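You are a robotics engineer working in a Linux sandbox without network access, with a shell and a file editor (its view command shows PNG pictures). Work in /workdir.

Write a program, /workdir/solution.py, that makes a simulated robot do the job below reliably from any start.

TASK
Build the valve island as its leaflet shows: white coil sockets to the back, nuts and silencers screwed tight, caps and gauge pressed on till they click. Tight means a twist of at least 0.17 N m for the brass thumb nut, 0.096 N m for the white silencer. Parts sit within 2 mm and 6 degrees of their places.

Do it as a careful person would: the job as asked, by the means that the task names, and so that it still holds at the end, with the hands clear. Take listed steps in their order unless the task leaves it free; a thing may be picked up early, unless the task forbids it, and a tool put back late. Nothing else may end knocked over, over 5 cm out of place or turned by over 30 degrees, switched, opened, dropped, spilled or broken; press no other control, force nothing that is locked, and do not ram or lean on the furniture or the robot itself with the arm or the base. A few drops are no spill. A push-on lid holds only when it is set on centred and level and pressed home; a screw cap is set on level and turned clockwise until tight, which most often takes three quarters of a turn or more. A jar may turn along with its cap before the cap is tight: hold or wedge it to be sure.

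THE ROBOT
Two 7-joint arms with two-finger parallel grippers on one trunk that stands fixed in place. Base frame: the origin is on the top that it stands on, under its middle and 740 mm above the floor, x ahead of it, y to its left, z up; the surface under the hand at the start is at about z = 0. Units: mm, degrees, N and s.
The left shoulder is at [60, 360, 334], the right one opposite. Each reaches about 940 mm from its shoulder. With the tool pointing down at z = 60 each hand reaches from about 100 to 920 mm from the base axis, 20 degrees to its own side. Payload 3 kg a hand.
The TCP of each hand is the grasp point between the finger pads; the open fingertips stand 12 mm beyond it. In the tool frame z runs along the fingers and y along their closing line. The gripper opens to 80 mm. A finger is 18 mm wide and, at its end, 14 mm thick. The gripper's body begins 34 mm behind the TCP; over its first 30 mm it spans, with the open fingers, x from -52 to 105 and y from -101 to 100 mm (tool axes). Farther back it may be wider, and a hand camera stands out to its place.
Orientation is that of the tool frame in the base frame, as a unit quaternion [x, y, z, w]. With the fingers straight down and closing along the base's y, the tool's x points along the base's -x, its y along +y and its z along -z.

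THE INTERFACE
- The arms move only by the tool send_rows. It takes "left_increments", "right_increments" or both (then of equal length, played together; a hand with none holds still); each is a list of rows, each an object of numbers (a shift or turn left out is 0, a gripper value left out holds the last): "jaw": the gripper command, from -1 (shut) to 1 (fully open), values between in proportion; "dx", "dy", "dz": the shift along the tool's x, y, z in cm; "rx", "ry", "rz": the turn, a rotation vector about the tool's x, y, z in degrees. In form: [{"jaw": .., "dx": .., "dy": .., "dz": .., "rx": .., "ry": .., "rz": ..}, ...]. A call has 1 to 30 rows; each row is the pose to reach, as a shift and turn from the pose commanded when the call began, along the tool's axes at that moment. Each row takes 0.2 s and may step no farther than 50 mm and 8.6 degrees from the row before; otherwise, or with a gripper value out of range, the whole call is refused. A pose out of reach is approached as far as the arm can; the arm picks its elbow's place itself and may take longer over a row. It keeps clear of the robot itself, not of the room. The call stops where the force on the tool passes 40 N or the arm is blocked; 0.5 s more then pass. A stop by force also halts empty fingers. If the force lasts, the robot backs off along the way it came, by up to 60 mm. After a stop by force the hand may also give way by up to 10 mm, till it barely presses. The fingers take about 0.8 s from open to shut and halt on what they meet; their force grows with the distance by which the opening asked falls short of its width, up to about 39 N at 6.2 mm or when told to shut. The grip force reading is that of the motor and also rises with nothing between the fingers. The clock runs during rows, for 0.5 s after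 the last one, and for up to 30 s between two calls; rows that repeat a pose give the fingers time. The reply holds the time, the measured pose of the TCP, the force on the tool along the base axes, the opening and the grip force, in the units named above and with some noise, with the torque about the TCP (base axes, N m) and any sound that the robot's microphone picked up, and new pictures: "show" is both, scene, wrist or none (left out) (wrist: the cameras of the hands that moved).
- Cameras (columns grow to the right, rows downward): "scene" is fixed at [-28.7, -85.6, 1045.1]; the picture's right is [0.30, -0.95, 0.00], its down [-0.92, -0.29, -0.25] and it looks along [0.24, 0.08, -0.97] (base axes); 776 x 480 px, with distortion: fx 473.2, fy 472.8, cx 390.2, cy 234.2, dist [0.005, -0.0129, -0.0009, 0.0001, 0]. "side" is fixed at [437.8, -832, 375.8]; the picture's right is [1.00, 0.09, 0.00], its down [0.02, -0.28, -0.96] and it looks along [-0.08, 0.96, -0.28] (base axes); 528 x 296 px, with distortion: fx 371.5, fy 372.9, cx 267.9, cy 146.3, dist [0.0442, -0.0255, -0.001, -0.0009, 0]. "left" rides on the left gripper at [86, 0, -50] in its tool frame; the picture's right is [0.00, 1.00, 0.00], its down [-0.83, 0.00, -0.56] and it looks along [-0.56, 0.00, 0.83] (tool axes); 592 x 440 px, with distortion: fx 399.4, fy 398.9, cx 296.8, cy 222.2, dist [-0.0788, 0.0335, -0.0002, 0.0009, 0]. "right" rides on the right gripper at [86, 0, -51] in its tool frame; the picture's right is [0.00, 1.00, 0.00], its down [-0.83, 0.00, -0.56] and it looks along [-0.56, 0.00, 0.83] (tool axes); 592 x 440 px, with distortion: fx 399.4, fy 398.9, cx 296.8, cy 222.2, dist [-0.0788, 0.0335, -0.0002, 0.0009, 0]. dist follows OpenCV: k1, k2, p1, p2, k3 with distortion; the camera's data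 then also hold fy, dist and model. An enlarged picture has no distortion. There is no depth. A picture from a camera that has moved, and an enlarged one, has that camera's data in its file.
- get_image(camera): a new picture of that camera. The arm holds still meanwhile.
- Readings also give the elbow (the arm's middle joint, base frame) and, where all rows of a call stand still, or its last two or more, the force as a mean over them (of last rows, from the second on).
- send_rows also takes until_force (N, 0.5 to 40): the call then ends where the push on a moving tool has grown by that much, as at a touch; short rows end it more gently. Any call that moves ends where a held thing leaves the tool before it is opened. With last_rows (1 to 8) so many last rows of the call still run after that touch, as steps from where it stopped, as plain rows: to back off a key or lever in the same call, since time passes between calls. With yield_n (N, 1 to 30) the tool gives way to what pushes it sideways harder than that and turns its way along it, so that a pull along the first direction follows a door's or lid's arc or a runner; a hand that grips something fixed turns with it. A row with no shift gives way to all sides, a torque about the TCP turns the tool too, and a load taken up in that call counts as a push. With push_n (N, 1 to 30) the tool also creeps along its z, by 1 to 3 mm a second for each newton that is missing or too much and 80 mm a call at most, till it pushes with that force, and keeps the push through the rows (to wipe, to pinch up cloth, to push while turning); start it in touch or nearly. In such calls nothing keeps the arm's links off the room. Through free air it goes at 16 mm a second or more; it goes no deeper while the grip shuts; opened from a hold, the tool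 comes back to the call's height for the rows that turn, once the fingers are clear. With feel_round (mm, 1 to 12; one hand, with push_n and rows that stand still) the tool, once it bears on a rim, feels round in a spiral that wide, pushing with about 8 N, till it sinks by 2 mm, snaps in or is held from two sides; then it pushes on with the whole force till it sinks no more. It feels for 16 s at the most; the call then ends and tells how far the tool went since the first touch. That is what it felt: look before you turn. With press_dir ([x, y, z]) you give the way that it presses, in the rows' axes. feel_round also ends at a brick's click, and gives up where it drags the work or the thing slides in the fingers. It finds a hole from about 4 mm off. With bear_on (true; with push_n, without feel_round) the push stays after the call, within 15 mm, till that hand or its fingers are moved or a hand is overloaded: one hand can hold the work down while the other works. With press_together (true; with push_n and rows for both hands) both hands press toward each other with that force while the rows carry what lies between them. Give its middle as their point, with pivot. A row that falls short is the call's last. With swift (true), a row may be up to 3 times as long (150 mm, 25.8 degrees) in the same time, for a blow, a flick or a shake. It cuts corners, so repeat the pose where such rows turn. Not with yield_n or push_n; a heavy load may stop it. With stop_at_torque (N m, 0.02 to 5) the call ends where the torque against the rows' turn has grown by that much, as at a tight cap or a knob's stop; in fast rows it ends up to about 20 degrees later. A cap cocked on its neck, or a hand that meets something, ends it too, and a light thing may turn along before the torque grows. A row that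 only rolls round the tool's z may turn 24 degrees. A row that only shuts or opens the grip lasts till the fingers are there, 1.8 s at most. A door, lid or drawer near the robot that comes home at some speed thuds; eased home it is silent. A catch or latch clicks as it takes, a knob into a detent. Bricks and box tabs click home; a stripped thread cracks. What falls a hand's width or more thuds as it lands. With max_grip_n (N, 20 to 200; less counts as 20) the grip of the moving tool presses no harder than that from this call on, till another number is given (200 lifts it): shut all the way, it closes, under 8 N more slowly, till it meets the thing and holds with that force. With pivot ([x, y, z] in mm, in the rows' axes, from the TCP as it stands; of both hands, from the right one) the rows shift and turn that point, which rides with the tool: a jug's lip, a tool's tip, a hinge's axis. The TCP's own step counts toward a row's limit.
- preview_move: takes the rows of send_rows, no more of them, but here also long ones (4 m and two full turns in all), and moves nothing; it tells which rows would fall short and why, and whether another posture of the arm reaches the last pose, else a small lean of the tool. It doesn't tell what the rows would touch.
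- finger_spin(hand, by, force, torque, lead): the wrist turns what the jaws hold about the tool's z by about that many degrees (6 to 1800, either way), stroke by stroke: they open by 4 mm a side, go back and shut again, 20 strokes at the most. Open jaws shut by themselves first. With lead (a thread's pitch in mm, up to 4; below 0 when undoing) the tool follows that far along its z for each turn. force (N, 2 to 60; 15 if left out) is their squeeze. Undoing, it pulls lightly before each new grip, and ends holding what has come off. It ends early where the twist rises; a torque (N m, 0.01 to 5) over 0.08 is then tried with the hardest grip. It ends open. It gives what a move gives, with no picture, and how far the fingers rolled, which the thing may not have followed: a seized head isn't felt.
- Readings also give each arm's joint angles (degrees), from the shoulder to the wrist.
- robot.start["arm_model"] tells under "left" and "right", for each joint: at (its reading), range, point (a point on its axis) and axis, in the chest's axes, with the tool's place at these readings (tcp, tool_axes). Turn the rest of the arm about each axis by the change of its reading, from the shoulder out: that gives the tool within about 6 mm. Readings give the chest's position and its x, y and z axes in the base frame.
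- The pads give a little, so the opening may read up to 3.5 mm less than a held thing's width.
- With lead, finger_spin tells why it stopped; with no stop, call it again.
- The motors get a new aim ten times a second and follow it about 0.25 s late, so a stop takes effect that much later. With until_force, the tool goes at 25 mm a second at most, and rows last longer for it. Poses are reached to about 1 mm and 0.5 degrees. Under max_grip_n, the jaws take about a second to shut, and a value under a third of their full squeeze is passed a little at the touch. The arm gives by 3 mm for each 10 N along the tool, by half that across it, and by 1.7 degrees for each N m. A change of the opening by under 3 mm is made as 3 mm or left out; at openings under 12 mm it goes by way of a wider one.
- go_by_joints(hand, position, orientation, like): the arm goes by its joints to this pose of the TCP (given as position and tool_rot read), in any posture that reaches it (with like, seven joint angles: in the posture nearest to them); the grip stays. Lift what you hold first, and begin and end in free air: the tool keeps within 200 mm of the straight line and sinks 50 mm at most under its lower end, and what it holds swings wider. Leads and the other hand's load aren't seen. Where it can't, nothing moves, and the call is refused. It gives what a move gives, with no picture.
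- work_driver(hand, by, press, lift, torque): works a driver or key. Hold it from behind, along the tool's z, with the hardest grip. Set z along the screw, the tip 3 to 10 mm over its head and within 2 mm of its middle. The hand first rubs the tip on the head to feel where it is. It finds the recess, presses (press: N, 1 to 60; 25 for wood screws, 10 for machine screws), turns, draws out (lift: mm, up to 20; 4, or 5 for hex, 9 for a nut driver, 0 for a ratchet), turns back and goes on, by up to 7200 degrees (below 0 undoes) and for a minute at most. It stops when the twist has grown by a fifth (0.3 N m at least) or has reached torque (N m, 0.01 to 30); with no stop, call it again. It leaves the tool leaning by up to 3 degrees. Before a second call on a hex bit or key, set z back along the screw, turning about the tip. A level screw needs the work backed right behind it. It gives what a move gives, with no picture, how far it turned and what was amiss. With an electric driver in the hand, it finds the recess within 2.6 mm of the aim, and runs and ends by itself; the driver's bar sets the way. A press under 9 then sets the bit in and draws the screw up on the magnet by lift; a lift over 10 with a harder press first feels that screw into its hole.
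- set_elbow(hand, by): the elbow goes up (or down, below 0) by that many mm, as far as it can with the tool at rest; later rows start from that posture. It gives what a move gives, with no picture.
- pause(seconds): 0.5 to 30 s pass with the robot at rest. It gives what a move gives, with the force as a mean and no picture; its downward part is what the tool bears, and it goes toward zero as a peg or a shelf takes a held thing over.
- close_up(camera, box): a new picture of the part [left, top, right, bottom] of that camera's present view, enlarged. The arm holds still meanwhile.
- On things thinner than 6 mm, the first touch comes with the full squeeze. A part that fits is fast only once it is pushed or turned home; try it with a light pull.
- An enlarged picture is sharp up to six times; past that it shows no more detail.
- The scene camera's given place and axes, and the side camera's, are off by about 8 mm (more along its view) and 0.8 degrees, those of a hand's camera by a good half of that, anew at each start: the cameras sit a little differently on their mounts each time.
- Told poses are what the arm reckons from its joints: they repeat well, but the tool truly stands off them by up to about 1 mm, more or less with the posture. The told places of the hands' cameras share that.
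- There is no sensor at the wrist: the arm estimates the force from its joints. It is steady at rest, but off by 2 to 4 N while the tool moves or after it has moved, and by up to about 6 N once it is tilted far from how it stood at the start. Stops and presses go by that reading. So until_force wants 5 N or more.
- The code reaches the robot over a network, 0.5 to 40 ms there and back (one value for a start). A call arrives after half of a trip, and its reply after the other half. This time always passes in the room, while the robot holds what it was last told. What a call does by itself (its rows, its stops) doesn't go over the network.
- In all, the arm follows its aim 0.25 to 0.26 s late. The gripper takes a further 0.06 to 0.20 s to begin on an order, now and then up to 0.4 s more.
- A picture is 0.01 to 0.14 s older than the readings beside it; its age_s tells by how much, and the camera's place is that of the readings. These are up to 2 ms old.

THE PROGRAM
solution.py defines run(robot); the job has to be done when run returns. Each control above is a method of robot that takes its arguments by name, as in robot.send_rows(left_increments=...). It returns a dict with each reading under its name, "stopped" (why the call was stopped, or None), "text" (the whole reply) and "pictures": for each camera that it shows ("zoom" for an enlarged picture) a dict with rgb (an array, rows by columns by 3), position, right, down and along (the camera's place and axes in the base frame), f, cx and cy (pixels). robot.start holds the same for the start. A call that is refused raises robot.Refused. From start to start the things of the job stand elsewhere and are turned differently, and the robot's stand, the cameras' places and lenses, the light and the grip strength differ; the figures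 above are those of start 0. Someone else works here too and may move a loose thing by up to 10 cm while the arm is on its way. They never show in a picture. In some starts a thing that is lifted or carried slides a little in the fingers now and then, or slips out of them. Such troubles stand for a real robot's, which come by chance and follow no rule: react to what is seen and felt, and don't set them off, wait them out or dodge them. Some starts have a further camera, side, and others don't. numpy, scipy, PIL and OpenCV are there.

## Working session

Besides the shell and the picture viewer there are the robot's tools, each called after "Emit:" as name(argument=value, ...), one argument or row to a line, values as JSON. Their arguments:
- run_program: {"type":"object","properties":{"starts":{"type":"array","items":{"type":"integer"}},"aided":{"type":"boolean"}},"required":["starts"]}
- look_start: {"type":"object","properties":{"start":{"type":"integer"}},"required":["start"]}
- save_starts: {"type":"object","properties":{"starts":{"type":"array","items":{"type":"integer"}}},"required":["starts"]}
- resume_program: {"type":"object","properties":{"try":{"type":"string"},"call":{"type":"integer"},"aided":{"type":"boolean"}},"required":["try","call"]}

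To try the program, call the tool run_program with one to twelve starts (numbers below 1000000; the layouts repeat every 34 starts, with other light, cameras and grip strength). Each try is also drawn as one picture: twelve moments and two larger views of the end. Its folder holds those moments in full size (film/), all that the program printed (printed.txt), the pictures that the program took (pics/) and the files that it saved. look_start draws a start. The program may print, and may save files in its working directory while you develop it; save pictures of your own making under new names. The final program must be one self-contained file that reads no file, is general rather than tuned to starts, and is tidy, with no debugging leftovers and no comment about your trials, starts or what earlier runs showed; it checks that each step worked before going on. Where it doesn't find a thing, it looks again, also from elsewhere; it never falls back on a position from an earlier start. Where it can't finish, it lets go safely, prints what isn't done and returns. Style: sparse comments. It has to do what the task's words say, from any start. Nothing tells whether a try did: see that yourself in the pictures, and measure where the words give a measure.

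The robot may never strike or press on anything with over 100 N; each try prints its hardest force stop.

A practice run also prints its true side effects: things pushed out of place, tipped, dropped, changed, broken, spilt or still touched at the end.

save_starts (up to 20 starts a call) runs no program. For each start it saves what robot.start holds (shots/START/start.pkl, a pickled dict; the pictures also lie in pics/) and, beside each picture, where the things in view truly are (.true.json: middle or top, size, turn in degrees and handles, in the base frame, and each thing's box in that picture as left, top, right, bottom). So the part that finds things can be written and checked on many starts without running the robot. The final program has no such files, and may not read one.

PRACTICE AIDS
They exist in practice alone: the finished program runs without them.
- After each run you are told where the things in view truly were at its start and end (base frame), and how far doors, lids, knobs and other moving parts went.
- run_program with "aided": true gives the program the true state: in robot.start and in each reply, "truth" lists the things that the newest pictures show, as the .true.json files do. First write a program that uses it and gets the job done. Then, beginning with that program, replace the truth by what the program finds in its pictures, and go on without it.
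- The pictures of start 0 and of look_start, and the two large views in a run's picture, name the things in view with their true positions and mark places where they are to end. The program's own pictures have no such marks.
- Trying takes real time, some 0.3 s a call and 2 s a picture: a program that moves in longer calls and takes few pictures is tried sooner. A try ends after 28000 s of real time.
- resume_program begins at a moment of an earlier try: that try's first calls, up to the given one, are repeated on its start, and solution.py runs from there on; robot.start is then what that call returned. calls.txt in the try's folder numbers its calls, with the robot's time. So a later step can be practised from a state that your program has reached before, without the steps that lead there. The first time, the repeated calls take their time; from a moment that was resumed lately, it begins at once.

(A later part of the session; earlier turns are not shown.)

View /workdir/tmp/a.png

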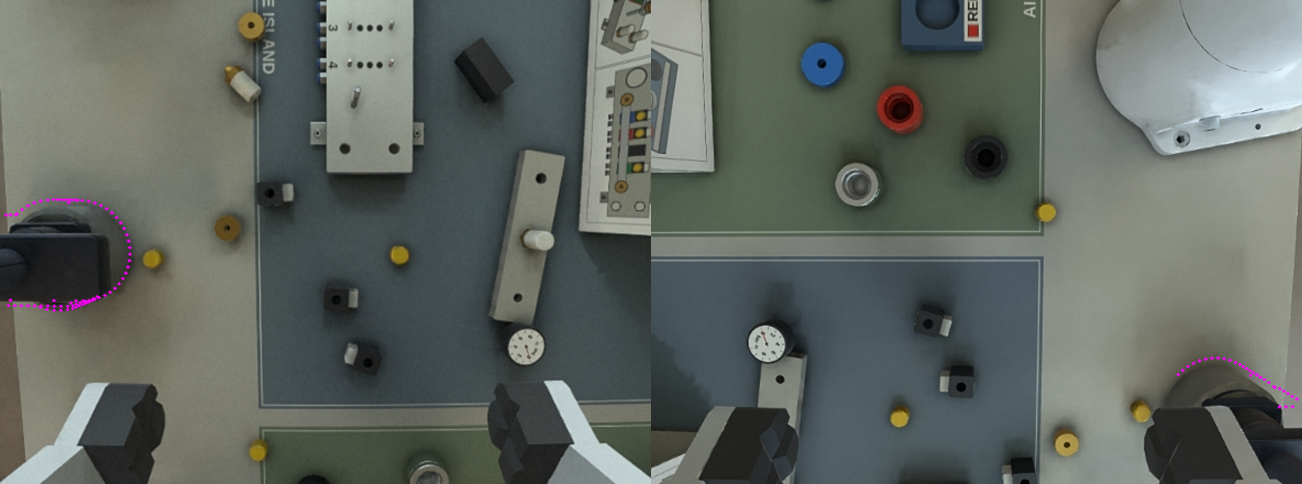

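```bash
cd /workdir; cp -r src tmp/src_014; wc -l src/*; cat src/p0_head.py src/p1_kin.py | head -220
```

```text
    92 src/p0_head.py
   128 src/p1_kin.py
   124 src/p2_shapes.py
   112 src/p3_parts.py
   330 src/p4_vision.py
   240 src/p5_find.py
   123 src/p6_rig.py
   250 src/p7_room.py
   206 src/p8_survey.py
   328 src/p9_finder.py
   441 src/pa_plan.py
   289 src/pb_work.py
   151 src/pc_job.py
  2814 total
"""Builds the valve island: seals, valves, bar, nuts, coils, caps, silencers, gauge."""
import copy
import itertools
import re
from collections import namedtuple
from contextlib import contextmanager

import cv2
import numpy as np
from scipy.optimize import least_squares
from scipy.spatial import ConvexHull, cKDTree
from scipy.spatial.transform import Rotation

cv2.setNumThreads(1)
HANDS = ("left", "right")
UP = np.array([0.0, 0.0, 1.0])


class Trouble(Exception):
    """A step did not work; the caller may try another way."""


# ---------------------------------------------------------------- poses

def pose(xyz=(0, 0, 0), rot=None):
    T = np.eye(4)
    T[:3, 3] = xyz
    if rot is not None:
        T[:3, :3] = rot
    return T


def shift(x=0.0, y=0.0, z=0.0):
    return pose((x, y, z))


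def turn(axis, degrees):
    return pose(rot=Rotation.from_euler(axis, degrees, degrees=True).as_matrix())


def twist(v):
    """Pose from a shift (mm) and a rotation vector (degrees)."""
    return pose(v[:3], Rotation.from_rotvec(np.radians(v[3:6])).as_matrix())


def untwist(T):
    return np.r_[T[:3, 3], np.degrees(Rotation.from_matrix(T[:3, :3]).as_rotvec())]


def inv(T):
    return pose(-T[:3, :3].T @ T[:3, 3], T[:3, :3].T)


def apply(T, points):
    return np.asarray(points, float) @ T[:3, :3].T + T[:3, 3]


def unit(v):
    return v / np.sqrt((v * v).sum(-1, keepdims=True) + 1e-18)


def wrap(degrees, period=360.0):
    return (degrees + period / 2) % period - period / 2


def yaw_of(T):
    return np.degrees(np.arctan2(T[1, 0], T[0, 0]))


def tilt_of(T):
    return np.degrees(np.arccos(np.clip(T[2, 2], -1, 1)))


def line_yaw(line):
    """The yaw of a tool that closes along this level line."""
    return np.degrees(np.arctan2(-line[0], line[1]))


def alike(A, B, mm, degrees):
    change = untwist(inv(A) @ B)
    return np.linalg.norm(change[:3]) < mm and np.linalg.norm(change[3:]) < degrees


def heading_of(T):
    return np.degrees(np.arctan2(T[1, 2], T[0, 2]))


def other(hand):
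    return "left" if hand == "right" else "right"


DOWN = turn("y", 180)


# ---------------------------------------------------------------- arm model

def axis_rotations(axis, degrees):
    a = np.radians(degrees)[..., None, None]
    K = axis[..., [[0, 2, 1], [2, 1, 0], [1, 0, 2]]] * [[0, -1, 1], [1, 0, -1], [-1, 1, 0]]
    return np.eye(3) + np.sin(a) * K + (1 - np.cos(a)) * (K @ K)


def angle_about(axis, u, v):
    """The turn about axis that takes u towards v."""
    along = (u @ axis) * (v @ axis)
    return np.degrees(np.arctan2(np.cross(u, v) @ axis, (u * v).sum(-1) - along))


def two_turns(a, b, u, v, branch):
    """Turns about a and b (at right angles) with Ra Rb u = v."""
    ca, cb = v @ a, u @ b
    rest = (u * u).sum(-1) - ca ** 2 - cb ** 2
    side = branch * np.sqrt(np.maximum(rest, 0))
    mid = ca[:, None] * a + cb[:, None] * b + side[:, None] * np.cross(a, b)
    return angle_about(a, mid, v), angle_about(b, u, mid), rest > 0


def ball_row(a, b, radius, count):
    return [[*p, radius] for p in np.linspace(a, b, count)]


# Balls, as centre and radius, that fill the foot and each link; from the shoulder, with every joint at zero.
FOOT_BALLS = np.array([[4, 0, -277, 73], [3, 0, -231, 76], [-68, 0, -259, 73]], float)
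LINK_BALLS = [[[-2, 0, -147, 40], [-14, 10, -62, 45], [-6, 6, 11, 55], [-8, -81, 10, 42], [-8, -75, -20, 34]],
              [[0, 75, 19, 53], [0, 0, 70, 56], [0, 0, 140, 56], [0, 37, 70, 56]],
              [[0, 0, 250, 56], [82, 0, 316, 56], [80, 52, 317, 55], [41, 28, 283, 56]],
              [[82, -56, 316, 56], [5, 0, 386, 55], [41, -28, 350, 56]],
              [[0, 0, 490, 55], [20, 10, 547, 48], [-3, 35, 625, 38], [8, 92, 720, 33]],
              [[11, 0, 709, 61], [-44, 0, 700, 46], [-83, 0, 663, 42], [-76, 0, 703, 51]]]
# The same in tool axes for the flange, the gripper's body, the camera, the back plate and a shut finger.
HAND_BALLS = ([[0, 0, -142, 41]] + ball_row((0, -70, -108), (0, 70, -108), 24, 2)
              + ball_row((0, -67, -86), (0, 67, -86), 26, 4) + ball_row((0, -82, -48), (0, 82, -48), 18, 5)
              + [[100, -10, -58, 2], [100, 10, -58, 2], [-16, 0, -62, 38]])
FINGER_BALLS = np.array([[0, 8, 2, 11], [0, 12, -22, 12]], float)
# The camera mast and its head, in the base frame.
MAST_BALLS = np.array(ball_row((0, 0, 105), (-162, 0, 800), 20, 22) + [[-175, 0, 890, 110]], float)


class Arm:
    """Kinematics of one arm, and balls that enclose its links."""

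    def __init__(self, model, chest):
        self.limits, self.errors = np.array(model["range"], float), np.zeros(10)
        self.axes = unit(np.array(model["axis"], float) @ chest[:3, :3].T)
        self.points = apply(chest, model["point"])
        self.tool = chest @ pose(model["tcp"], Rotation.from_matrix(np.array(model["tool_axes"]).T).as_matrix())
        # Restate the model with every joint at zero.
        links = self.links(-np.array(model["at"], float)[None])[0]
        self.axes = np.array([T[:3, :3] @ a for T, a in zip(links, self.axes)])
        self.points = np.array([apply(T, p) for T, p in zip(links, self.points)])
        self.tool = links[6] @ self.tool
        self.shoulder, self.wrist = self.points[1], self.points[5]
        hand = np.vstack([HAND_BALLS, FINGER_BALLS, FINGER_BALLS * (1, -1, 1, 1)])
        balls = np.vstack([np.vstack(LINK_BALLS) + (*self.shoulder, 0), np.c_[apply(self.tool, hand[:, :3]), hand[:, 3]]])
        self.link_of = np.repeat(range(7), [*map(len, LINK_BALLS), len(hand)])
        self.centres, self.radii, self.foot = balls[:, :3], balls[:, 3], FOOT_BALLS + (*self.shoulder, 0)
        self.spread = np.outer(np.r_[np.zeros(len(balls) - 4), 0.5, 0.5, -0.5, -0.5], self.tool[:3, 1])

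    def links(self, q):
        out = np.tile(np.eye(4), (len(q), 7, 1, 1))
        out[..., :3, :3] = axis_rotations(self.axes, q)
        out[..., :3, 3] = self.points - (out[..., :3, :3] @ self.points[..., None])[..., 0]
        for i in range(1, 7):
            out[:, i] = out[:, i - 1] @ out[:, i]
        return out

    def tools(self, q):
        return self.links(np.atleast_2d(q))[:, 6] @ self.tool

    def bias(self, q):
        """What takes a told pose to the true one, given the errors learnt for the joints and the arm's place."""
        told, true = self.tools([q, q + self.errors[:7]])
        return shift(*self.errors[7:]) @ true @ inv(told)

    def balls(self, q, opening=40.0):
        T = self.links(np.atleast_2d(q))[:, self.link_of]
        return np.einsum("nbij,bj->nbi", T[..., :3, :3], self.centres + opening * self.spread) + T[..., :3, 3]

    def bulk(self, q):
        """The foot's and the links' balls in one posture."""
        return np.vstack([self.foot, np.c_[self.balls(q)[0], self.radii]])

    def postures(self, T, step=4.0, margin=4.0):
        """All joint solutions for a tool pose, one family member per step of the last joint."""
        a, p = self.axes, self.points
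        q7 = np.arange(self.limits[6, 0] + margin, self.limits[6, 1] - margin, step)
        R7 = axis_rotations(a[6], q7)
        whole = T @ inv(self.tool)
        seen = np.einsum("nij,j->ni", R7, apply(inv(whole), self.shoulder) - p[6]) + p[6] - self.wrist
        upper, lower = self.shoulder - p[3], self.wrist - p[3]
        lu, ll = np.linalg.norm(upper), np.linalg.norm(lower)
        cos = (lu ** 2 + ll ** 2 - (seen ** 2).sum(1)) / (2 * lu * ll)
        q4 = (angle_about(a[3], lower, upper) - np.degrees(np.arccos(np.clip(cos, -1, 1)))) % 360
        R4 = axis_rotations(a[3], q4)
        wanted = np.einsum("nji,j->ni", R4, upper) - lower
        found = []
        for wrist_branch in (1, -1):
            q5, q6, ok = two_turns(a[4], a[5], seen, wanted, wrist_branch)
            rest = R4 @ axis_rotations(a[4], q5) @ axis_rotations(a[5], q6) @ R7
            R123 = whole[:3, :3] @ rest.transpose(0, 2, 1)
            for shoulder_branch in (1, -1):
                q1, q2, _ = two_turns(a[0], a[1], np.tile(a[2], (len(q7), 1)), R123 @ a[2], shoulder_branch)
                R3 = (axis_rotations(a[0], q1) @ axis_rotations(a[1], q2)).transpose(0, 2, 1) @ R123
                q3 = angle_about(a[2], a[1], R3 @ a[1])
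                found.append(np.c_[q1, q2, q3, q4, q5, q6, q7][ok & (abs(cos) < 1)])
        q = np.vstack(found)
        return q[self.slack(q) > margin]

    def slack(self, q):
        return np.minimum(q - self.limits[:, 0], self.limits[:, 1] - q).min(-1)

    def own_gap(self, balls, near, far):
        """Least distance from the links up to near to those from far on."""
        near, far = self.link_of <= near, self.link_of >= far
        return ball_gap(balls[:, far], self.radii[far], balls[:, near], self.radii[near])


def ball_gap(a, ra, b, rb):
    square = (a * a).sum(-1)[..., :, None] + (b * b).sum(-1)[..., None, :] - 2 * a @ np.swapaxes(b, -1, -2)
    return (np.sqrt(np.maximum(square, 0)) - ra[:, None] - rb).min((-1, -2))
```

```bash
cd /workdir; cat src/p7_room.py
```

```text
# ---------------------------------------------------------------- keeping clear

# Boxes in tool axes, as x, y and z ranges: body, back plate, camera, its bracket and the wrist.
BODY = np.array([[-23, 23, -101, 101, -58, -34], [-32, 32, -101, 101, -104, -58], [-52, -23, -25, 25, -90, -47],
                 [68, 96, -17, 17, -68, -32], [96, 105, -17, 17, -62, -40], [25, 70, -8, 8, -100, -58],
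                 [-48, 48, -48, 48, -260, -104], [-32, 32, -92, 92, -150, -104]], float)
BOX_CORNERS = np.array([[x, y, z] for x in (0, 1) for y in (2, 3) for z in (4, 5)])
# In the island's frame: the back wall, the window, and the upper edge of its sill.
WALL, WINDOW, SILL = 420.0, -730.0, (-605.0, 135.0)
# What the robot itself keeps between its parts, and about how well the balls tell that.
MARGIN, DOUBT = 30.0, 8.0
MAST_FOOT = [rod(104, 0, 46), prism(oblong(76, 76), 46, 86), prism(oblong(170, 58), 86, 105, at=(-22, 0))]


def finger_boxes(opening):
    w = opening / 2
    one = np.array([[-9, 9, w, w + 14.5, -6, 12], [-10, 10, w, w + 21, -20, -6], [-11, 11, w, w + 28, -34, -20]])
    return np.vstack([one, one[:, [0, 1, 3, 2, 4, 5]] * (1, 1, -1, -1, 1, 1)])


def bounds(opening, load=None):
    """Boxes round the fingers, the rest of the hand, and a load that is given as a part and its pose there."""
    boxes = [finger_boxes(opening), BODY]
    if load:
        corners = apply(load[1], load[0].shape.corners)
        boxes.append(np.c_[corners.min(0), corners.max(0)].reshape(1, 6))
    return np.vstack(boxes)


class Room:
    """What stands on the bench, and ways for the arms to get about among it."""

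    def __init__(self, rig):
        self.rig, self.things, self.island, self.table = rig, [], None, 0.0
        self.loads = dict.fromkeys(HANDS)
        self.parking, self.slots, self.trail, self.barred = {}, [], {hand: [] for hand in HANDS}, []
        for (hand, arm), side in zip(rig.arms.items(), (1, -1)):
            q = arm.postures(shift(320, 470 * side, 620) @ DOWN)
            self.parking[hand] = q[np.argmin(np.abs(q[:, [0, 2, 4]]).sum(1))]
        columns = [rod(width, 0, height, at=arm.shoulder[:2]) for arm in rig.arms.values()
                   for width, height in ((144, 140), (112, 300))]
        self.stand = np.vstack([Shape(MAST_FOOT, spacing=4).cloud, Shape(columns, spacing=8).cloud])
        self.update()

    def update(self):
        """To be called when things have come, gone or moved."""
        cloud = np.vstack([apply(t.T, t.shape.cloud) for t in self.things] + [self.stand])
        self.cloud, self.tree, self.tall = cloud.T.copy(), cKDTree(cloud), cKDTree(cloud[cloud[:, 2] > self.table + 60])

    def named(self, name):
        return [t for t in self.things if t.name == name]

    def others(self, *things):
        return [t for t in self.things if t not in things]

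    def replace(self, old, new):
        self.things = self.others(*old) + list(new)
        self.update()

    def plane_gaps(self, points):
        gap = points[..., 2] - self.table
        if self.island is not None:
            u, v, z = np.moveaxis(apply(inv(self.island), points), -1, 0)
            sill = np.hypot((u - SILL[0]).clip(0), (z - SILL[1]).clip(0))
            gap = np.min([gap, WALL - v, u - WINDOW, sill], 0)
        return gap

    def box_gaps(self, T, boxes, far=25.0):
        """Distances, up to far, from boxes in the axes of T to the things and to the table and walls."""
        corners = apply(T, boxes[:, BOX_CORNERS])
        flat = self.plane_gaps(corners).min(1)
        low, high = corners.min((0, 1))[:, None] - far, corners.max((0, 1))[:, None] + far
        near = self.cloud.compress(((self.cloud > low) & (self.cloud < high)).all(0), 1)
        near, gaps = T[:3, :3].T @ (near - T[:3, 3:]), np.full(len(boxes), far)
        for i, box in enumerate(boxes[..., None] if near.size else ()):
            out = np.maximum(box[::2] - near, near - box[1::2])
            out = out.compress(out.max(0) < far, 1)
            if out.size:
                gaps[i] = min(far, (np.linalg.norm(out.clip(0), axis=0) + out.max(0).clip(None, 0)).min())
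        return gaps, flat

    def hand_gaps(self, T, opening):
        """The room round the fingers, round the rest of the hand, and under the fingertips."""
        gaps, flat = self.box_gaps(T, bounds(opening))
        return gaps[:6].min(), min(gaps[6:].min(), flat[6:].min()), flat[:6].min()

    def outward(self, T):
        """The level direction from the nearest of the mast and the arms' bases to T."""
        away = (T[:3, 3] - [0 * UP, *(arm.shoulder for arm in self.rig.arms.values())]) * (1, 1, 0)
        return unit(away[np.argmin(np.linalg.norm(away, axis=1))])

    def way_up(self, hand, q, T, opening, load, least=45.0):
        """Two poses that lead from T to over the island, straight up and then, where the arm is cramped, aside;
        the posture at the second, if there is one; and the least that the arm spares on the way."""
        arm, boxes, out = self.rig.arms[hand], bounds(opening, load), self.outward(T)
        low = apply(T, boxes[:, BOX_CORNERS])[..., 2].min()
        start, top = shift(z=least) @ T, shift(z=max(self.table + 130 - low, least)) @ T
        best, cramped = (start, top, None, -np.inf), self.spare(hand, arm.balls(q, opening))[0] < 40
        first = self.follow(hand, q, start, opening) if cramped else q
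        for aside, bend, lean in ((0, 0, 0), (45, 0, 0), (90, 0, 0), (70, 70, 0), (70, -70, 0), (55, 0, 14)):
            leaning = twist(np.r_[0, 0, 0, lean * np.cross(out, UP)]) @ top
            high = pose(top[:3, 3] + apply(turn("z", bend), aside * out), leaning[:3, :3])
            way = np.linspace(start, high, 6)[1:] if aside else [high]
            if first is not None and min(np.min(self.box_gaps(P, boxes)) for P in way) > 6:
                if (found := self.follow(hand, first, high, opening)) is not None:
                    spares = self.spare(hand, arm.balls(np.vstack([(q + first) / 2, np.linspace(first, found, 5)]), opening))
                    if (spare := min(spares.min(), spares[-1] - DOUBT)) > best[3] + 1:
                        best = start, high, found, spare
                    if spare > min(DOUBT, spares[:2].min() - 1):
                        break
        return best

    def spare(self, hand, balls, beside=None):
        """By how much the arm keeps farther from the robot's parts than the robot insists on, with the other arm
        parked or at beside."""
        arm, second = self.rig.arms[hand], self.rig.arms[other(hand)]
        fixed = np.vstack([second.bulk(self.parking[other(hand)] if beside is None else beside), arm.foot,
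                           MAST_BALLS - (0, 0, 0, MARGIN - 7)])
        out = arm.link_of >= 2
        gaps = [ball_gap(balls[:, out], arm.radii[out], fixed[:, :3], fixed[:, 3]),
                arm.own_gap(balls, 0, 4), arm.own_gap(balls, 1, 5), arm.own_gap(balls, 3, 6)]
        return np.min(gaps, 0) - MARGIN

    def arm_gaps(self, hand, q, opening=40.0, beside=None):
        """For each posture, the room from the arm's links to things and walls, and what it has to spare."""
        arm = self.rig.arms[hand]
        balls, links = arm.balls(q, opening), (arm.link_of >= 2) & (arm.link_of <= 5)
        room = np.minimum(self.plane_gaps(balls[:, links]),
                          self.tall.query(balls[:, links], distance_upper_bound=150)[0]) - arm.radii[links]
        return np.minimum(room.min(1), arm.own_gap(balls, 4, 6) + 10) - 10, self.spare(hand, balls, beside)

    def postures(self, hand, T, least=0.0, opening=40.0):
        """The postures that reach T with room to spare, the cost of each and what it spares, the cheapest first."""
        arm = self.rig.arms[hand]
        q = arm.postures(T, 6.0)
        if not len(q):
            return q, np.zeros(0), np.zeros(0)
        gap, spare = self.arm_gaps(hand, q, opening)
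        cost = (12 * np.exp(-arm.slack(q) / 10) + 6 * np.exp(-(q[:, 3] - arm.limits[3, 0]) / 25)
                + 8 * np.exp(-gap.clip(0) / 20) + 8 * np.exp(-spare.clip(-DOUBT) / 12)
                + (q[:, 2] / 60) ** 2 + (q[:, 4] / 70) ** 2 + 5 * (q[:, 5] < -10))
        order = [i for i in np.argsort(cost) if min(gap[i], spare[i] + DOUBT) > least]
        return q[order], cost[order], spare[order]

    def follow(self, hand, q, T, opening):
        """The posture for T that is nearest to q, if there is one close by."""
        found, cost, _ = self.postures(hand, T, 0, opening)
        if len(found):
            change = np.linalg.norm(found - q, axis=1)
            best = np.argmin(change + 2 * cost)
            if change[best] < 70:
                return found[best]
        return None

    def leeway(self, hand, q):
        """For each posture, by how much the room round arm, hand and load passes what a swing needs."""
        opening = self.rig.opening(hand)
        boxes = bounds(opening, self.loads[hand])
        hands = np.array([np.min(self.box_gaps(T, boxes)) for T in self.rig.arms[hand].tools(q)])
        links, spare = self.arm_gaps(hand, q, opening, self.rig.joints(other(hand)))
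        return np.array([hands - 18, links - 8, spare - 2 * DOUBT])

    def is_free(self, hand, postures):
        """Whether the arm can swing through these postures; near its ends the way may be as tight as they are."""
        q = np.vstack([np.linspace(a, b, int(np.abs(b - a).max() / 4) + 4) for a, b in itertools.pairwise(postures)])
        spare = self.leeway(hand, q)
        way = np.r_[0, np.linalg.norm(np.diff(self.rig.arms[hand].tools(q)[:, :3, 3], axis=0), axis=1).cumsum()]
        at_ends = np.minimum(spare[:, :1] + 0.1 * way, spare[:, -1:] + 0.1 * (way[-1] - way)) - 1
        return (spare >= np.minimum(0, at_ends)).all()

    def detours(self, hand, a, b):
        """Lists of postures to pass on the way from a to b, the shortest first."""
        arm = self.rig.arms[hand]
        yield []
        ends = [a, b]
        for lift, out in ((40, 0), (90, 0), (170, 0), (40, 60), (120, 110)):
            for i, q in enumerate((a, b)):
                T = arm.tools(q)[0]
                raised = self.follow(hand, q, shift(*out * self.outward(T) + lift * UP) @ T, self.rig.opening(hand))
                ends[i] = ends[i] if raised is None else raised
            yield ends
        chance, back = np.random.default_rng(0), self.trail[hand][:-5:-1]
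        for attempt in range(90):
            middle = self.parking[hand] + chance.normal(0, 20, 7) * (attempt > 2)
            middle[6] = (a[6] + b[6]) / 2
            if arm.slack(middle) > 5:
                yield ([ends[0], middle, ends[1]], [middle], back[:attempt % 4 + 1] + [middle])[attempt % 3]

    def route(self, hand, q):
        """The stops on a free way to the posture q, with none of the hops that have failed."""
        start = self.rig.joints(hand)
        for via in self.detours(hand, start, q):
            legs = [(a, b) for a, b in itertools.pairwise([start, *via, q]) if np.abs(b - a).max() > 0.5]
            stops = [p for a, b in legs for p in
                     np.linspace(a, b, int(np.abs((b - a) * (1, 1, 1, 1, 0.6, 0.8, 0.3)).max() / 50) + 2)[1:]]
            hops = [np.r_[hop] for hop in itertools.pairwise([start, *stops])]
            if all(np.abs(hop - old).max() > 8 for hop in hops for side, old in self.barred if side == hand) \
                    and self.is_free(hand, [start, *via, q]):
                return stops
        raise Trouble("there is no free way for the arm")

    def hop(self, hand, T, q):
        """One stretch of a way; False if the robot declines it."""
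        rig, start = self.rig, self.rig.joints(hand)
        self.barred.append((hand, np.r_[start, q]))
        try:
            reply = rig.swing(hand, T, q)
        except Trouble:
            way = [*rig.arms[hand].tools(np.linspace(start, q, 7)[1:-1]), T]
            if not (alike(T, rig.tool(hand), np.inf, 150) and rig.can_glide(hand, *way)):
                return False
            reply = rig.glide(hand, *way, step=30)
        self.trail[hand].append(start)
        if reply["stopped"] or np.linalg.norm((rig.tool(hand) - T)[:3, 3]) > 8:
            raise Trouble("the arm was stopped on its way")
        self.barred.pop()
        return True

    def travel(self, hand, q, T=None):
        """Swings the arm through free air to the posture q, which has the tool at T."""
        arm = self.rig.arms[hand]
        for _ in range(6):
            for stop in (stops := self.route(hand, q)):
                if not self.hop(hand, T if T is not None and stop is stops[-1] else arm.tools(stop)[0], stop):
                    break
                if stop is not stops[-1] and np.abs(self.rig.joints(hand) - stop).max() > 20:
                    break
            else:
                return
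        raise Trouble("the robot declines all ways for the arm")

    def allows(self, hand, T):
        """Whether the robot itself counts this pose as clear of its body."""
        self.park(other(hand))
        fault = self.rig.preview(hand, [untwist(inv(self.rig.tool(hand)) @ T)])
        return not fault or "another posture" in fault

    def reach(self, hand, T):
        """Brings the tool to T, with the other arm parked."""
        q, cost, _ = self.postures(hand, T)
        if not len(q):
            raise Trouble("out of reach")
        self.park(other(hand))
        self.travel(hand, q[np.argmin(cost + np.linalg.norm(q - self.rig.joints(hand), axis=1) / 60)], T)

    def park(self, hand, within=12):
        if np.abs(self.rig.joints(hand) - self.parking[hand]).max() > within:
            self.travel(hand, self.parking[hand])
```

```bash
cd /workdir; cat src/pa_plan.py
```

```text
# ---------------------------------------------------------------- ways to take a part and put it down

X, Y, Z = np.eye(3)
# Where the pads go: a point of the part, the closing line (None for any line across its axis), the width
# there, and how far the fingertips pass the point. The part may shift as a rough hold closes on it.
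Hold = namedtuple("Hold", "point line width depth rough", defaults=[False])
VALVE_HOLDS = [Hold((0, STEM_BACK, 48), None, 9, 10), Hold((0, 0, 18), Y, 52, 7), Hold((0, 0, 18), X, 22, 7)]
HOLDS = {
    "seal": [Hold((0, 0, 2.5), Y, 52, 4.5), Hold((0, 0, 2.5), X, 22, 4.5)],
    "blue valve": VALVE_HOLDS,
    "red valve": VALVE_HOLDS,
    "green valve": VALVE_HOLDS,
    "block": [Hold((0, 0, 21), Y, 52, 10), Hold((0, 0, 21), X, 22, 10)],
    "bar": [Hold((x, 0, 4), Y, 16, 3) for x in (8, -8, 17, -17)],
    "nut": [Hold((0, 0, 10), None, 24.5, 8), Hold((0, 0, 9), None, 24.5, 5.5)],
    "coil": [Hold((0, 4.5, 18), Y, 33, 8), Hold((0, 0, 18), X, 22, 8)],
    "cap": [Hold((0, 0, 8), None, 18, 6.5)],
    "silencer": [Hold((0, 0, 24), None, 18, 8), Hold((0, 0, 28), None, 18, 5.5), Hold((0, 0, 12), Z, 40, 6)],
    "gauge": [Hold((0, 0, 27), None, 40, 6)],
}
PITCHES, ASIDES = range(-50, 71, 10), (0, 4, -4, 8, -8, 16, -16)
TOUCH, LEAN = 9.0, 18.0


class Berth:
    """A place on a base for a part. The part meets its pins or its hole at the height entry over that place,
    and may be let go up to drop too high; sweep is the turn that the wrist must be able to make there."""

    fastened = False

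    def __init__(self, name, T, base, entry=0.0, drop=1.5, sweep=0.0):
        self.name, self.T, self.base, self.entry, self.drop, self.sweep = name, T, base, entry, drop, sweep
        self.most_slant = 2.5 if sweep else 82

    def suits(self, part, T):
        """Whether the hand can bring the part here after taking it at T."""
        return tilt_of(self.T @ inv(part.T) @ T @ DOWN) <= self.most_slant

    def goals(self, held):
        """The poses that all count as this place, each with a cost, as far as the fingers close level there."""
        period, line = KINDS[self.name].period, (self.T @ inv(held))[:3, 1]
        if abs(line[2]) > 0.3:
            return []
        yaws = np.arange(0, 360, period)
        if period == ROUND:
            yaws = np.arange(0, 360, 15) + yaw_of(self.T) - line_yaw(line)
        return [(0.0, pose(self.T[:3, 3], (turn("z", yaw) @ self.T)[:3, :3])) for yaw in yaws]

    def has(self, part):
        """Whether the part stands in this place already, home or not."""
        off = part.T[:3, 3] - self.T[:3, 3]
        return np.hypot(*off[:2]) < 2.5 and -3 < off[2] < self.entry + 1 and tilt_of(part.T) < 6

    def has_room(self, room, goal):
        return True

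    def settled(self, goal):
        return goal

    def seat(self, worker, hand, T, stance):
        """Brings the load down to where it is let go; T is the tool's pose with the load at home."""
        height = worker.peck(hand, T, self.entry, stance.lift or -0.5, TOUCH)
        if height is not None and height > stance.lift + 2:
            worker.feel(hand, 10)
            height = (worker.rig.tool(hand) - T)[2, 3]
        return height is not None and height < max(self.entry - 4, stance.lift + 2)

    def fasten(self, worker, hand, part, T, stance):
        pass


class Rest:
    """A free spot where a part is to lie with its axis tilt degrees off the vertical, and toward heading if that
    is given. It may be let go a little short of that tilt, and then settles. The hand cannot lean far close to
    the table, so a part that is being turned over may be let go higher."""

    base, sweep, most_slant, fastened = None, 0.0, 82, False

    def __init__(self, part, spot, tilt, heading=None):
        self.name, self.spot, self.tilt, self.heading = part.name, spot, tilt, heading
        self.drop = 15 if abs(tilt - tilt_of(part.T)) > 30 else 7 if part.name in ("seal", "bar") else 4

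    def suits(self, part, T):
        return bool(self.pitches(inv(T) @ part.T))

    def pitches(self, held):
        """Pairs of a pitch of the tool and of how far the part is from its tilt with it, the nearest first."""
        pitches = np.arange(-55, 76, 5)
        upward = np.sin(np.radians(pitches)) * held[0, 2] - np.cos(np.radians(pitches)) * held[2, 2]
        off = abs(np.degrees(np.arccos(upward.clip(-1, 1))) - self.tilt)
        return [(pitches[i], off[i]) for i in np.argsort(off + abs(pitches) / 100)[:9] if off[i] < LEAN]

    def lay(self, R):
        shape = SHAPES[self.name]
        return resting(shape, shift(*self.spot) @ pose(rot=R[:3, :3]) @ shift(*-shape.middle), self.spot[2])

    def goals(self, held):
        out = []
        for pitch, off in self.pitches(held):
            R = DOWN @ turn("y", pitch) @ held
            yaws = range(0, 360, 45) if self.heading is None else [self.heading - heading_of(R)]
            out += [(0.7 * off, self.lay(turn("z", yaw) @ R)) for yaw in yaws]
        return out

    def has_room(self, room, goal):
        return room.tree.query(apply(goal, SHAPES[self.name].cloud[::3]), distance_upper_bound=9)[0].min() > 8

    def settled(self, goal):
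        axis = np.cross(UP, goal[:3, 2])
        return self.lay(twist(np.r_[0, 0, 0, unit(axis) * (self.tilt - tilt_of(goal))]) @ goal)

    def has(self, part):
        return False


class Stance:
    """A pose of the tool at a part, with the opening that has most room there and the arm's postures."""

    def __init__(self, T, lift, opening, cost):
        self.T, self.lift, self.opening, self.cost = T, lift, opening, cost
        self.q = self.high = self.q_high = self.spare = self.granted = None


# The effort is what of the cost goes to taking the part.
Plan = namedtuple("Plan", "hand part hold pick berth goal place effort cost")


def grip_pose(point, yaw, pitch, depth):
    return shift(*point) @ turn("z", yaw) @ DOWN @ turn("y", pitch) @ shift(z=depth - 12)


def stands_round(part):
    return KINDS[part.name].period == ROUND and abs(part.T[2, 2]) > 0.995


class Planner:
    def __init__(self, room):
        self.room, self.failed, self.shifted, self.cleared = room, [], [], []
        self.memo, self.need, self.asks = {}, 0.9, True

    def forget(self):
        self.memo, self.need = {}, 0.9

    def start_afresh(self):
        self.failed, self.shifted, self.room.barred = [], [], []

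    @contextmanager
    def supposing(self, gone, come=()):
        room, things, memo = self.room, self.room.things, self.memo
        room.replace(gone, come)
        self.forget()
        try:
            yield
        finally:
            room.things, self.memo = things, memo
            room.update()

    def closings(self, part):
        """Rows of cost, hold and the tool's yaw, for all the ways to close the fingers level on the part."""
        axis = part.T[:3, 2]
        for rank, hold in enumerate(HOLDS[part.name]):
            if hold.line is None and abs(axis[2]) > 0.995:
                yaws = yaw_of(self.room.island if stands_round(part) else part.T) + np.arange(0, 360, 15)
            else:
                line = unit(np.cross(axis, UP)) if hold.line is None else part.T[:3, :3] @ hold.line
                yaws = line_yaw(line) + np.array([0, 180]) if abs(line[2]) < 0.3 else ()
            yield from ((2.0 * rank, hold, yaw) for yaw in yaws)

    def rough_closings(self, part):
        """The same askew or off centre, which will do to get the part out of a corner."""
        cloud = apply(part.T, part.shape.cloud)
        for cost, hold, yaw in self.closings(part):
            skews = (0,) if hold.line is None else (0, 15, -15, 30, -30)
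            for skew, aside in itertools.product(skews, (0, 4, -4) if stands_round(part) else ASIDES):
                frame = shift(*apply(part.T, hold.point)) @ turn("z", yaw + skew) @ shift(aside)
                x, y, z = apply(inv(frame), cloud).T
                y = y[(abs(x) < 9) & (z > -hold.depth)]
                if len(y) and 8 < np.ptp(y) < 66:
                    point = apply(inv(part.T) @ frame, (0, (y.min() + y.max()) / 2, 0))
                    rough = hold._replace(point=point, width=round(np.ptp(y)), rough=True)
                    yield cost + abs(skew) / 6 + abs(aside) / 2, rough, yaw + skew

    def grips(self, part, rough=False):
        """Rows of cost, hold and tool pose, the cheapest first."""
        out = [(cost + abs(pitch) / 5, hold, grip_pose(apply(part.T, hold.point), yaw, pitch, hold.depth))
               for cost, hold, yaw in (self.rough_closings if rough else self.closings)(part) for pitch in PITCHES]
        return sorted(out, key=lambda grip: grip[0])

    def clearance(self, T, width, most):
        """A stance at T, or up to most above it, if the hand has room there."""
        room = self.room
        for lift in np.arange(0, most + 0.1, 1.0):
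            at = shift(z=lift) @ T
            fingers, body, floor = room.hand_gaps(at, width + 5)
            short = self.need - min(fingers, floor, body - 3)
            if short <= 0:
                break
            if lift + short > most:
                return None
        else:
            return None
        sides = []
        for spare in (14, 9, 5):
            if room.hand_gaps(at, width + spare)[0] >= self.need:
                sides.append((min(room.hand_gaps(shift(z=3) @ at, width + spare)[0], spare / 2), width + spare))
        side, opening = max(sides)
        cost = 12 * np.exp(-side / 1.5) + 6 * np.exp(-body / 6) + 0.4 * lift + 0.5 * max(lift - 5, 0) ** 2
        return Stance(at, lift, opening, cost)

    def stance(self, hand, T, width, most, load=None, sweep=0.0):
        """The same, if this arm also gets there from above with that load."""
        key = (T.round(1) + 0.0).tobytes(), width, most, sweep
        if key not in self.memo:
            self.memo[key] = self.clearance(T, width, most)
        if (hand, key) not in self.memo:
            self.memo[hand, key] = self.memo[key] and self.posture(hand, copy.copy(self.memo[key]), load, sweep)
        return self.memo[hand, key]

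    def posture(self, hand, stance, load, sweep):
        room, arm, T = self.room, self.room.rig.arms[hand], stance.T
        failures = [F for h, F in self.failed if h == hand and alike(F, T, 20, 25)]
        if sum(alike(F, T, 8, 6) for F in failures) > 1:
            return None
        for angle in np.linspace(0, sweep, int(sweep / 15) + 1)[1:]:
            fingers, body, _ = room.hand_gaps(T @ turn("z", angle), stance.opening)
            if min(fingers, body - 3) < self.need:
                return None
        q, cost, spare = room.postures(hand, T, 0, stance.opening)
        if sweep and len(q):
            ends = q + sweep * np.eye(7)[6] * np.sign(arm.axes[6] @ arm.tool[:3, 2])
            middle, last = (np.min(room.arm_gaps(hand, p, stance.opening), 0) for p in ((q + ends) / 2, ends))
            keep = (arm.slack(ends) > 8) & (np.minimum(middle, last) > 0)
            q, cost, spare = q[keep], (cost + 8 * np.exp(-np.minimum(middle, last).clip(0) / 12))[keep], spare[keep]
        if not len(q):
            return None
        best = np.argmin(cost)
        _, stance.high, stance.q_high, tight = room.way_up(hand, q[best], T, stance.opening, load)
        stance.q, stance.spare = q[best], min(spare[best], tight)
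        if stance.spare < -DOUBT:
            return None
        stance.cost += cost[best] + 6 * np.exp(-(stance.spare + DOUBT) / 6) + 9 * len(failures)
        return stance

    def granted(self, hand, stance):
        """Close to its own parts the robot has the last word on what is in reach."""
        if stance.granted is None:
            stance.granted = not self.asks or stance.spare > 2 * DOUBT or all(
                self.room.allows(hand, T) for T in (stance.T, shift(z=45) @ stance.T, stance.high))
        return stance.granted

    def put(self, hand, held, width, berth, limit=np.inf):
        """The cheapest way under that limit to bring a part that is so held to the berth: cost, goal and stance."""
        best, load = (limit, None, None), (Thing(berth.name, None), held)
        for cost, goal in berth.goals(held):
            T = goal @ inv(held)
            slant = tilt_of(T @ DOWN)
            cost += slant / 8
            if slant <= berth.most_slant and cost + 1 < best[0] and berth.has_room(self.room, goal):
                stance = self.stance(hand, T, width, berth.drop, load, berth.sweep)
                if stance and cost + stance.cost < best[0] and self.granted(hand, stance):
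                    best = (cost + stance.cost, goal, stance)
        return best

    def put_held(self, hand, held, width, berth):
        """The same for a part that is in the hand already, if need be with no room to spare."""
        for self.need, self.asks in ((0.9, True), (-0.8, True), (-0.8, False)):
            self.memo = {}
            _, goal, stance = self.put(hand, held, width, berth)
            if stance:
                return goal, stance
        raise Trouble(f"no way to set the {berth.name} down")

    def plan(self, part, berth, rough=False):
        """The cheapest way to take the part to the berth in one move, if there is any."""
        best, least = None, np.inf
        in_place = berth.fastened and berth.has(part)
        for base, hold, T in self.grips(part, rough):
            if least < base + 4:
                break
            for hand in HANDS if berth.suits(part, T) else ():
                pick = self.stance(hand, T, hold.width, 3.0 if rough else 5.0, None, berth.sweep * in_place)
                if pick and (effort := base + pick.cost) < least and self.granted(hand, pick):
                    cost, goal, place = (0, part.T, pick) if in_place else \
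                        self.put(hand, inv(pick.T) @ part.T, hold.width, berth, least - effort)
                    if place and (cost := cost + effort + np.abs(place.q - pick.q).max() / 60) < least:
                        best, least = Plan(hand, part, hold, pick, berth, goal, place, effort, cost), cost
        return best

    def free_spots(self, part):
        """Points of the bench with room all round, in easy reach, the best first."""
        room = self.room
        spots = np.array([(x, y, room.table) for x in range(200, 521, 20) for y in range(-420, 561, 20)], float)
        local = apply(inv(room.island), spots)
        spots = spots[(abs(local[:, 0]) < 380) & (local[:, 1] < 160)]
        flat = np.vstack([apply(t.T, t.shape.cloud)[:, :2] for t in room.others(part)])
        free = cKDTree(flat).query(spots[:, :2])[0] - min(part.shape.radius, 40)
        merit = np.minimum(free, 70) - np.linalg.norm((spots - (400, room.island[1, 3] / 2, 0)) * (2, 1, 0), axis=1) / 12
        out = []
        for i in np.argsort(-merit):
            if free[i] > 15 and all(np.linalg.norm(spots[i] - p) > 90 for p in out):
                out.append(spots[i])
        return out[:6]

    def stands(self, part, berth=None):
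        """Where the part can be stood upright to be taken anew."""
        room, name = self.room, part.name
        stands = [Berth(name, T, None) for T in room.slots if name == "seal"]
        # One of the holder's end holes is too narrow for a silencer.
        for holder, x in itertools.product(room.named("holder"), HOLDER_HOLES):
            if name == "gauge" or (name == "silencer" and x == 0):
                T = holder.T @ shift(x, 0, 15) @ IN_HOLDER[name]
                stands.append(Berth(name, T, holder, 10 if name == "gauge" else 8, 2))
        if name == "silencer" and berth:
            stands.append(Berth(name, shift(z=berth.loose) @ berth.T, berth.base, berth.entry - berth.loose, 0))
        stands = [stand for stand in stands if not stand.has(part) and not any(
            overlap(Thing(name, stand.T), t) for t in room.others(stand.base, part) if t.name in KINDS)]
        return stands if name in IN_HOLDER else stands + [Rest(part, spot, 0) for spot in self.free_spots(part)[:4]]

    def beds(self, part, tilt):
        """Where the part can be laid with that tilt, those with the most room along its axis first."""
        tree = cKDTree(np.vstack([apply(t.T, t.shape.cloud)[:, :2] for t in self.room.others(part)]))
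        ranked = []
        for spot, heading in itertools.product(self.free_spots(part), range(0, 360, 30)):
            lane = apply(shift(*spot) @ turn("z", heading), np.linspace((-40, 0, 0), (120, 0, 0), 9))
            merit = min(tree.query(lane[:, :2])[0].min(), 50) + min(lane[2:, 0].min() - 300, 0) / 5
            ranked.append((merit + 6 * np.cos(np.radians(heading - 225)), Rest(part, spot, tilt, heading)))
        return [rest for _, rest in sorted(ranked, key=lambda r: -r[0])[:30]]

    def rests(self, part):
        """Where the part can be put the way it lies."""
        if tilt_of(part.T) < 20:
            return [Rest(part, spot, 0) for spot in self.free_spots(part)[:4] if part.name != "silencer"]
        return self.beds(part, round(tilt_of(part.T)))[:12]

    def leads_on(self, plan, way, goal):
        """What that way to the goal gives once the plan has been carried out."""
        there = Thing(plan.part.name, plan.berth.settled(plan.goal))
        with self.supposing([plan.part], [there]):
            return way(there, goal)

    def upright(self, part, berth):
        """A move to the berth, or else to where the part stands ready for it."""
        if plan := self.plan(part, berth):
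            return plan
        plans = filter(None, (self.plan(part, stand) for stand in self.stands(part, berth)))
        if part.name in IN_HOLDER:
            return min(plans, key=lambda plan: plan.cost, default=None)
        return next((plan for plan in plans if self.leads_on(plan, self.plan, berth)), None)

    def lay_down(self, part, berth):
        """A move that lays a fallen part on its side where it can be stood up from."""
        fallback, flipped = None, tilt_of(part.T) > 120
        for bed in self.beds(part, 90 if flipped else round(tilt_of(part.T))):
            if plan := self.plan(part, bed):
                if self.leads_on(plan, self.upright, berth):
                    return plan
                if fallback is None and (flipped or np.linalg.norm(bed.spot - part.centre) > 60):
                    fallback = plan
        return fallback

    def approach(self, part, berth):
        """The next of the moves that take the part to the berth."""
        plan = self.upright(part, berth)
        if plan is None and tilt_of(part.T) >= 20:
            plan = self.lay_down(part, berth)
        if plan is None and tilt_of(part.T) > 120:
            plans = itertools.islice(self.removals(part, [False]), 3)
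            plan = next((plan for plan in plans if self.leads_on(plan, self.lay_down, berth)), None)
        return plan

    def removals(self, part, grips=(False, True)):
        """Moves that take the part to a free spot, those with a rough grip last."""
        for rough in grips:
            if any(self.stance(hand, T, hold.width, 3.0 if rough else 5.0)
                   for _, hold, T in self.grips(part, rough) for hand in HANDS):
                yield from filter(None, (self.plan(part, rest, rough) for rest in self.rests(part)))

    def dislodge(self, part, berth):
        """A move that gets the part out of a corner where it cannot be gripped well."""
        return next((plan for plan in self.removals(part, [True]) if self.leads_on(plan, self.approach, berth)), None)

    def make_room(self, part, berth):
        """A move that takes away a loose thing that is in the way at the part or at the berth."""
        def distance(thing):
            return min(np.linalg.norm(thing.centre - part.centre), np.linalg.norm(thing.centre - berth.T[:3, 3]) + 40)

        near = [t for t in self.room.others(part, *self.shifted) if t.loose and t.name in HOLDS and distance(t) < 130]
        near = sorted((t for t in near if t.name not in ("seal", "bar")), key=distance)[:5]
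        for count in range(1, len(near) + 1):
            with self.supposing(near[:count]):
                helps = self.approach(part, berth) or self.dislodge(part, berth)
            for thing in reversed(near[:count]) if helps else ():
                for plan in self.removals(thing):
                    if distance(Thing(thing.name, plan.goal)) > distance(thing) + 30:
                        self.shifted.append(thing)
                        return plan
        return None

    def next_move(self, parts, berth):
        parts = sorted(parts, key=lambda t: tilt_of(t.T))
        for self.asks, ways in ((True, [self.approach, self.dislodge, self.make_room]), (False, [self.approach])):
            self.forget()
            plans = [plan for part in parts if (plan := self.plan(part, berth))]
            if plans:
                return min(plans, key=lambda plan: plan.cost - 100 * berth.has(plan.part))
            for way, part in itertools.product(ways, parts):
                if not part.attached and (plan := way(part, berth)):
                    return plan
        return None

    def foresee(self, part, steps):
        """The first move for the part if it is left for the last berth of its kind among these steps."""
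        last = max(i for i, step in enumerate(steps) if step.name == part.name)
        used = {step.name for step in steps[:last]} - {part.name}
        come = [Thing(step.name, step.T) for step in steps[:last] if not alike(step.T, steps[last].T, 1, 1)]
        for thing in come:
            thing.fitted = True
        with self.supposing([t for t in self.room.things if t.loose and t.name in used], come):
            return self.approach(part, steps[last])

    def clearing_move(self, steps):
        """A move that takes a part away from the island before that grows so tall that the hand cannot get at it."""
        room, wanted = self.room, {step.name for step in steps[1:]} - {"seal"}
        self.asks = True
        self.forget()
        for part in [t for t in room.things if t.loose and t.name in wanted]:
            u, v, _ = abs(apply(inv(room.island), part.centre))
            if u > 260 or v > 170 or any(t is part and alike(T, part.T, 5, 180) for t, T in self.cleared):
                continue
            later, movable = self.foresee(part, steps), False
            for plan in itertools.islice(self.removals(part, [False] if later else [False, True]), 4):
                movable = True
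                if later and later.effort < plan.effort + 6:
                    break
                if (then := self.leads_on(plan, self.foresee, steps)) and not (later and later.effort < then.effort + 6):
                    return plan
            if later or movable:
                self.cleared.append((part, part.T))
        return None
```

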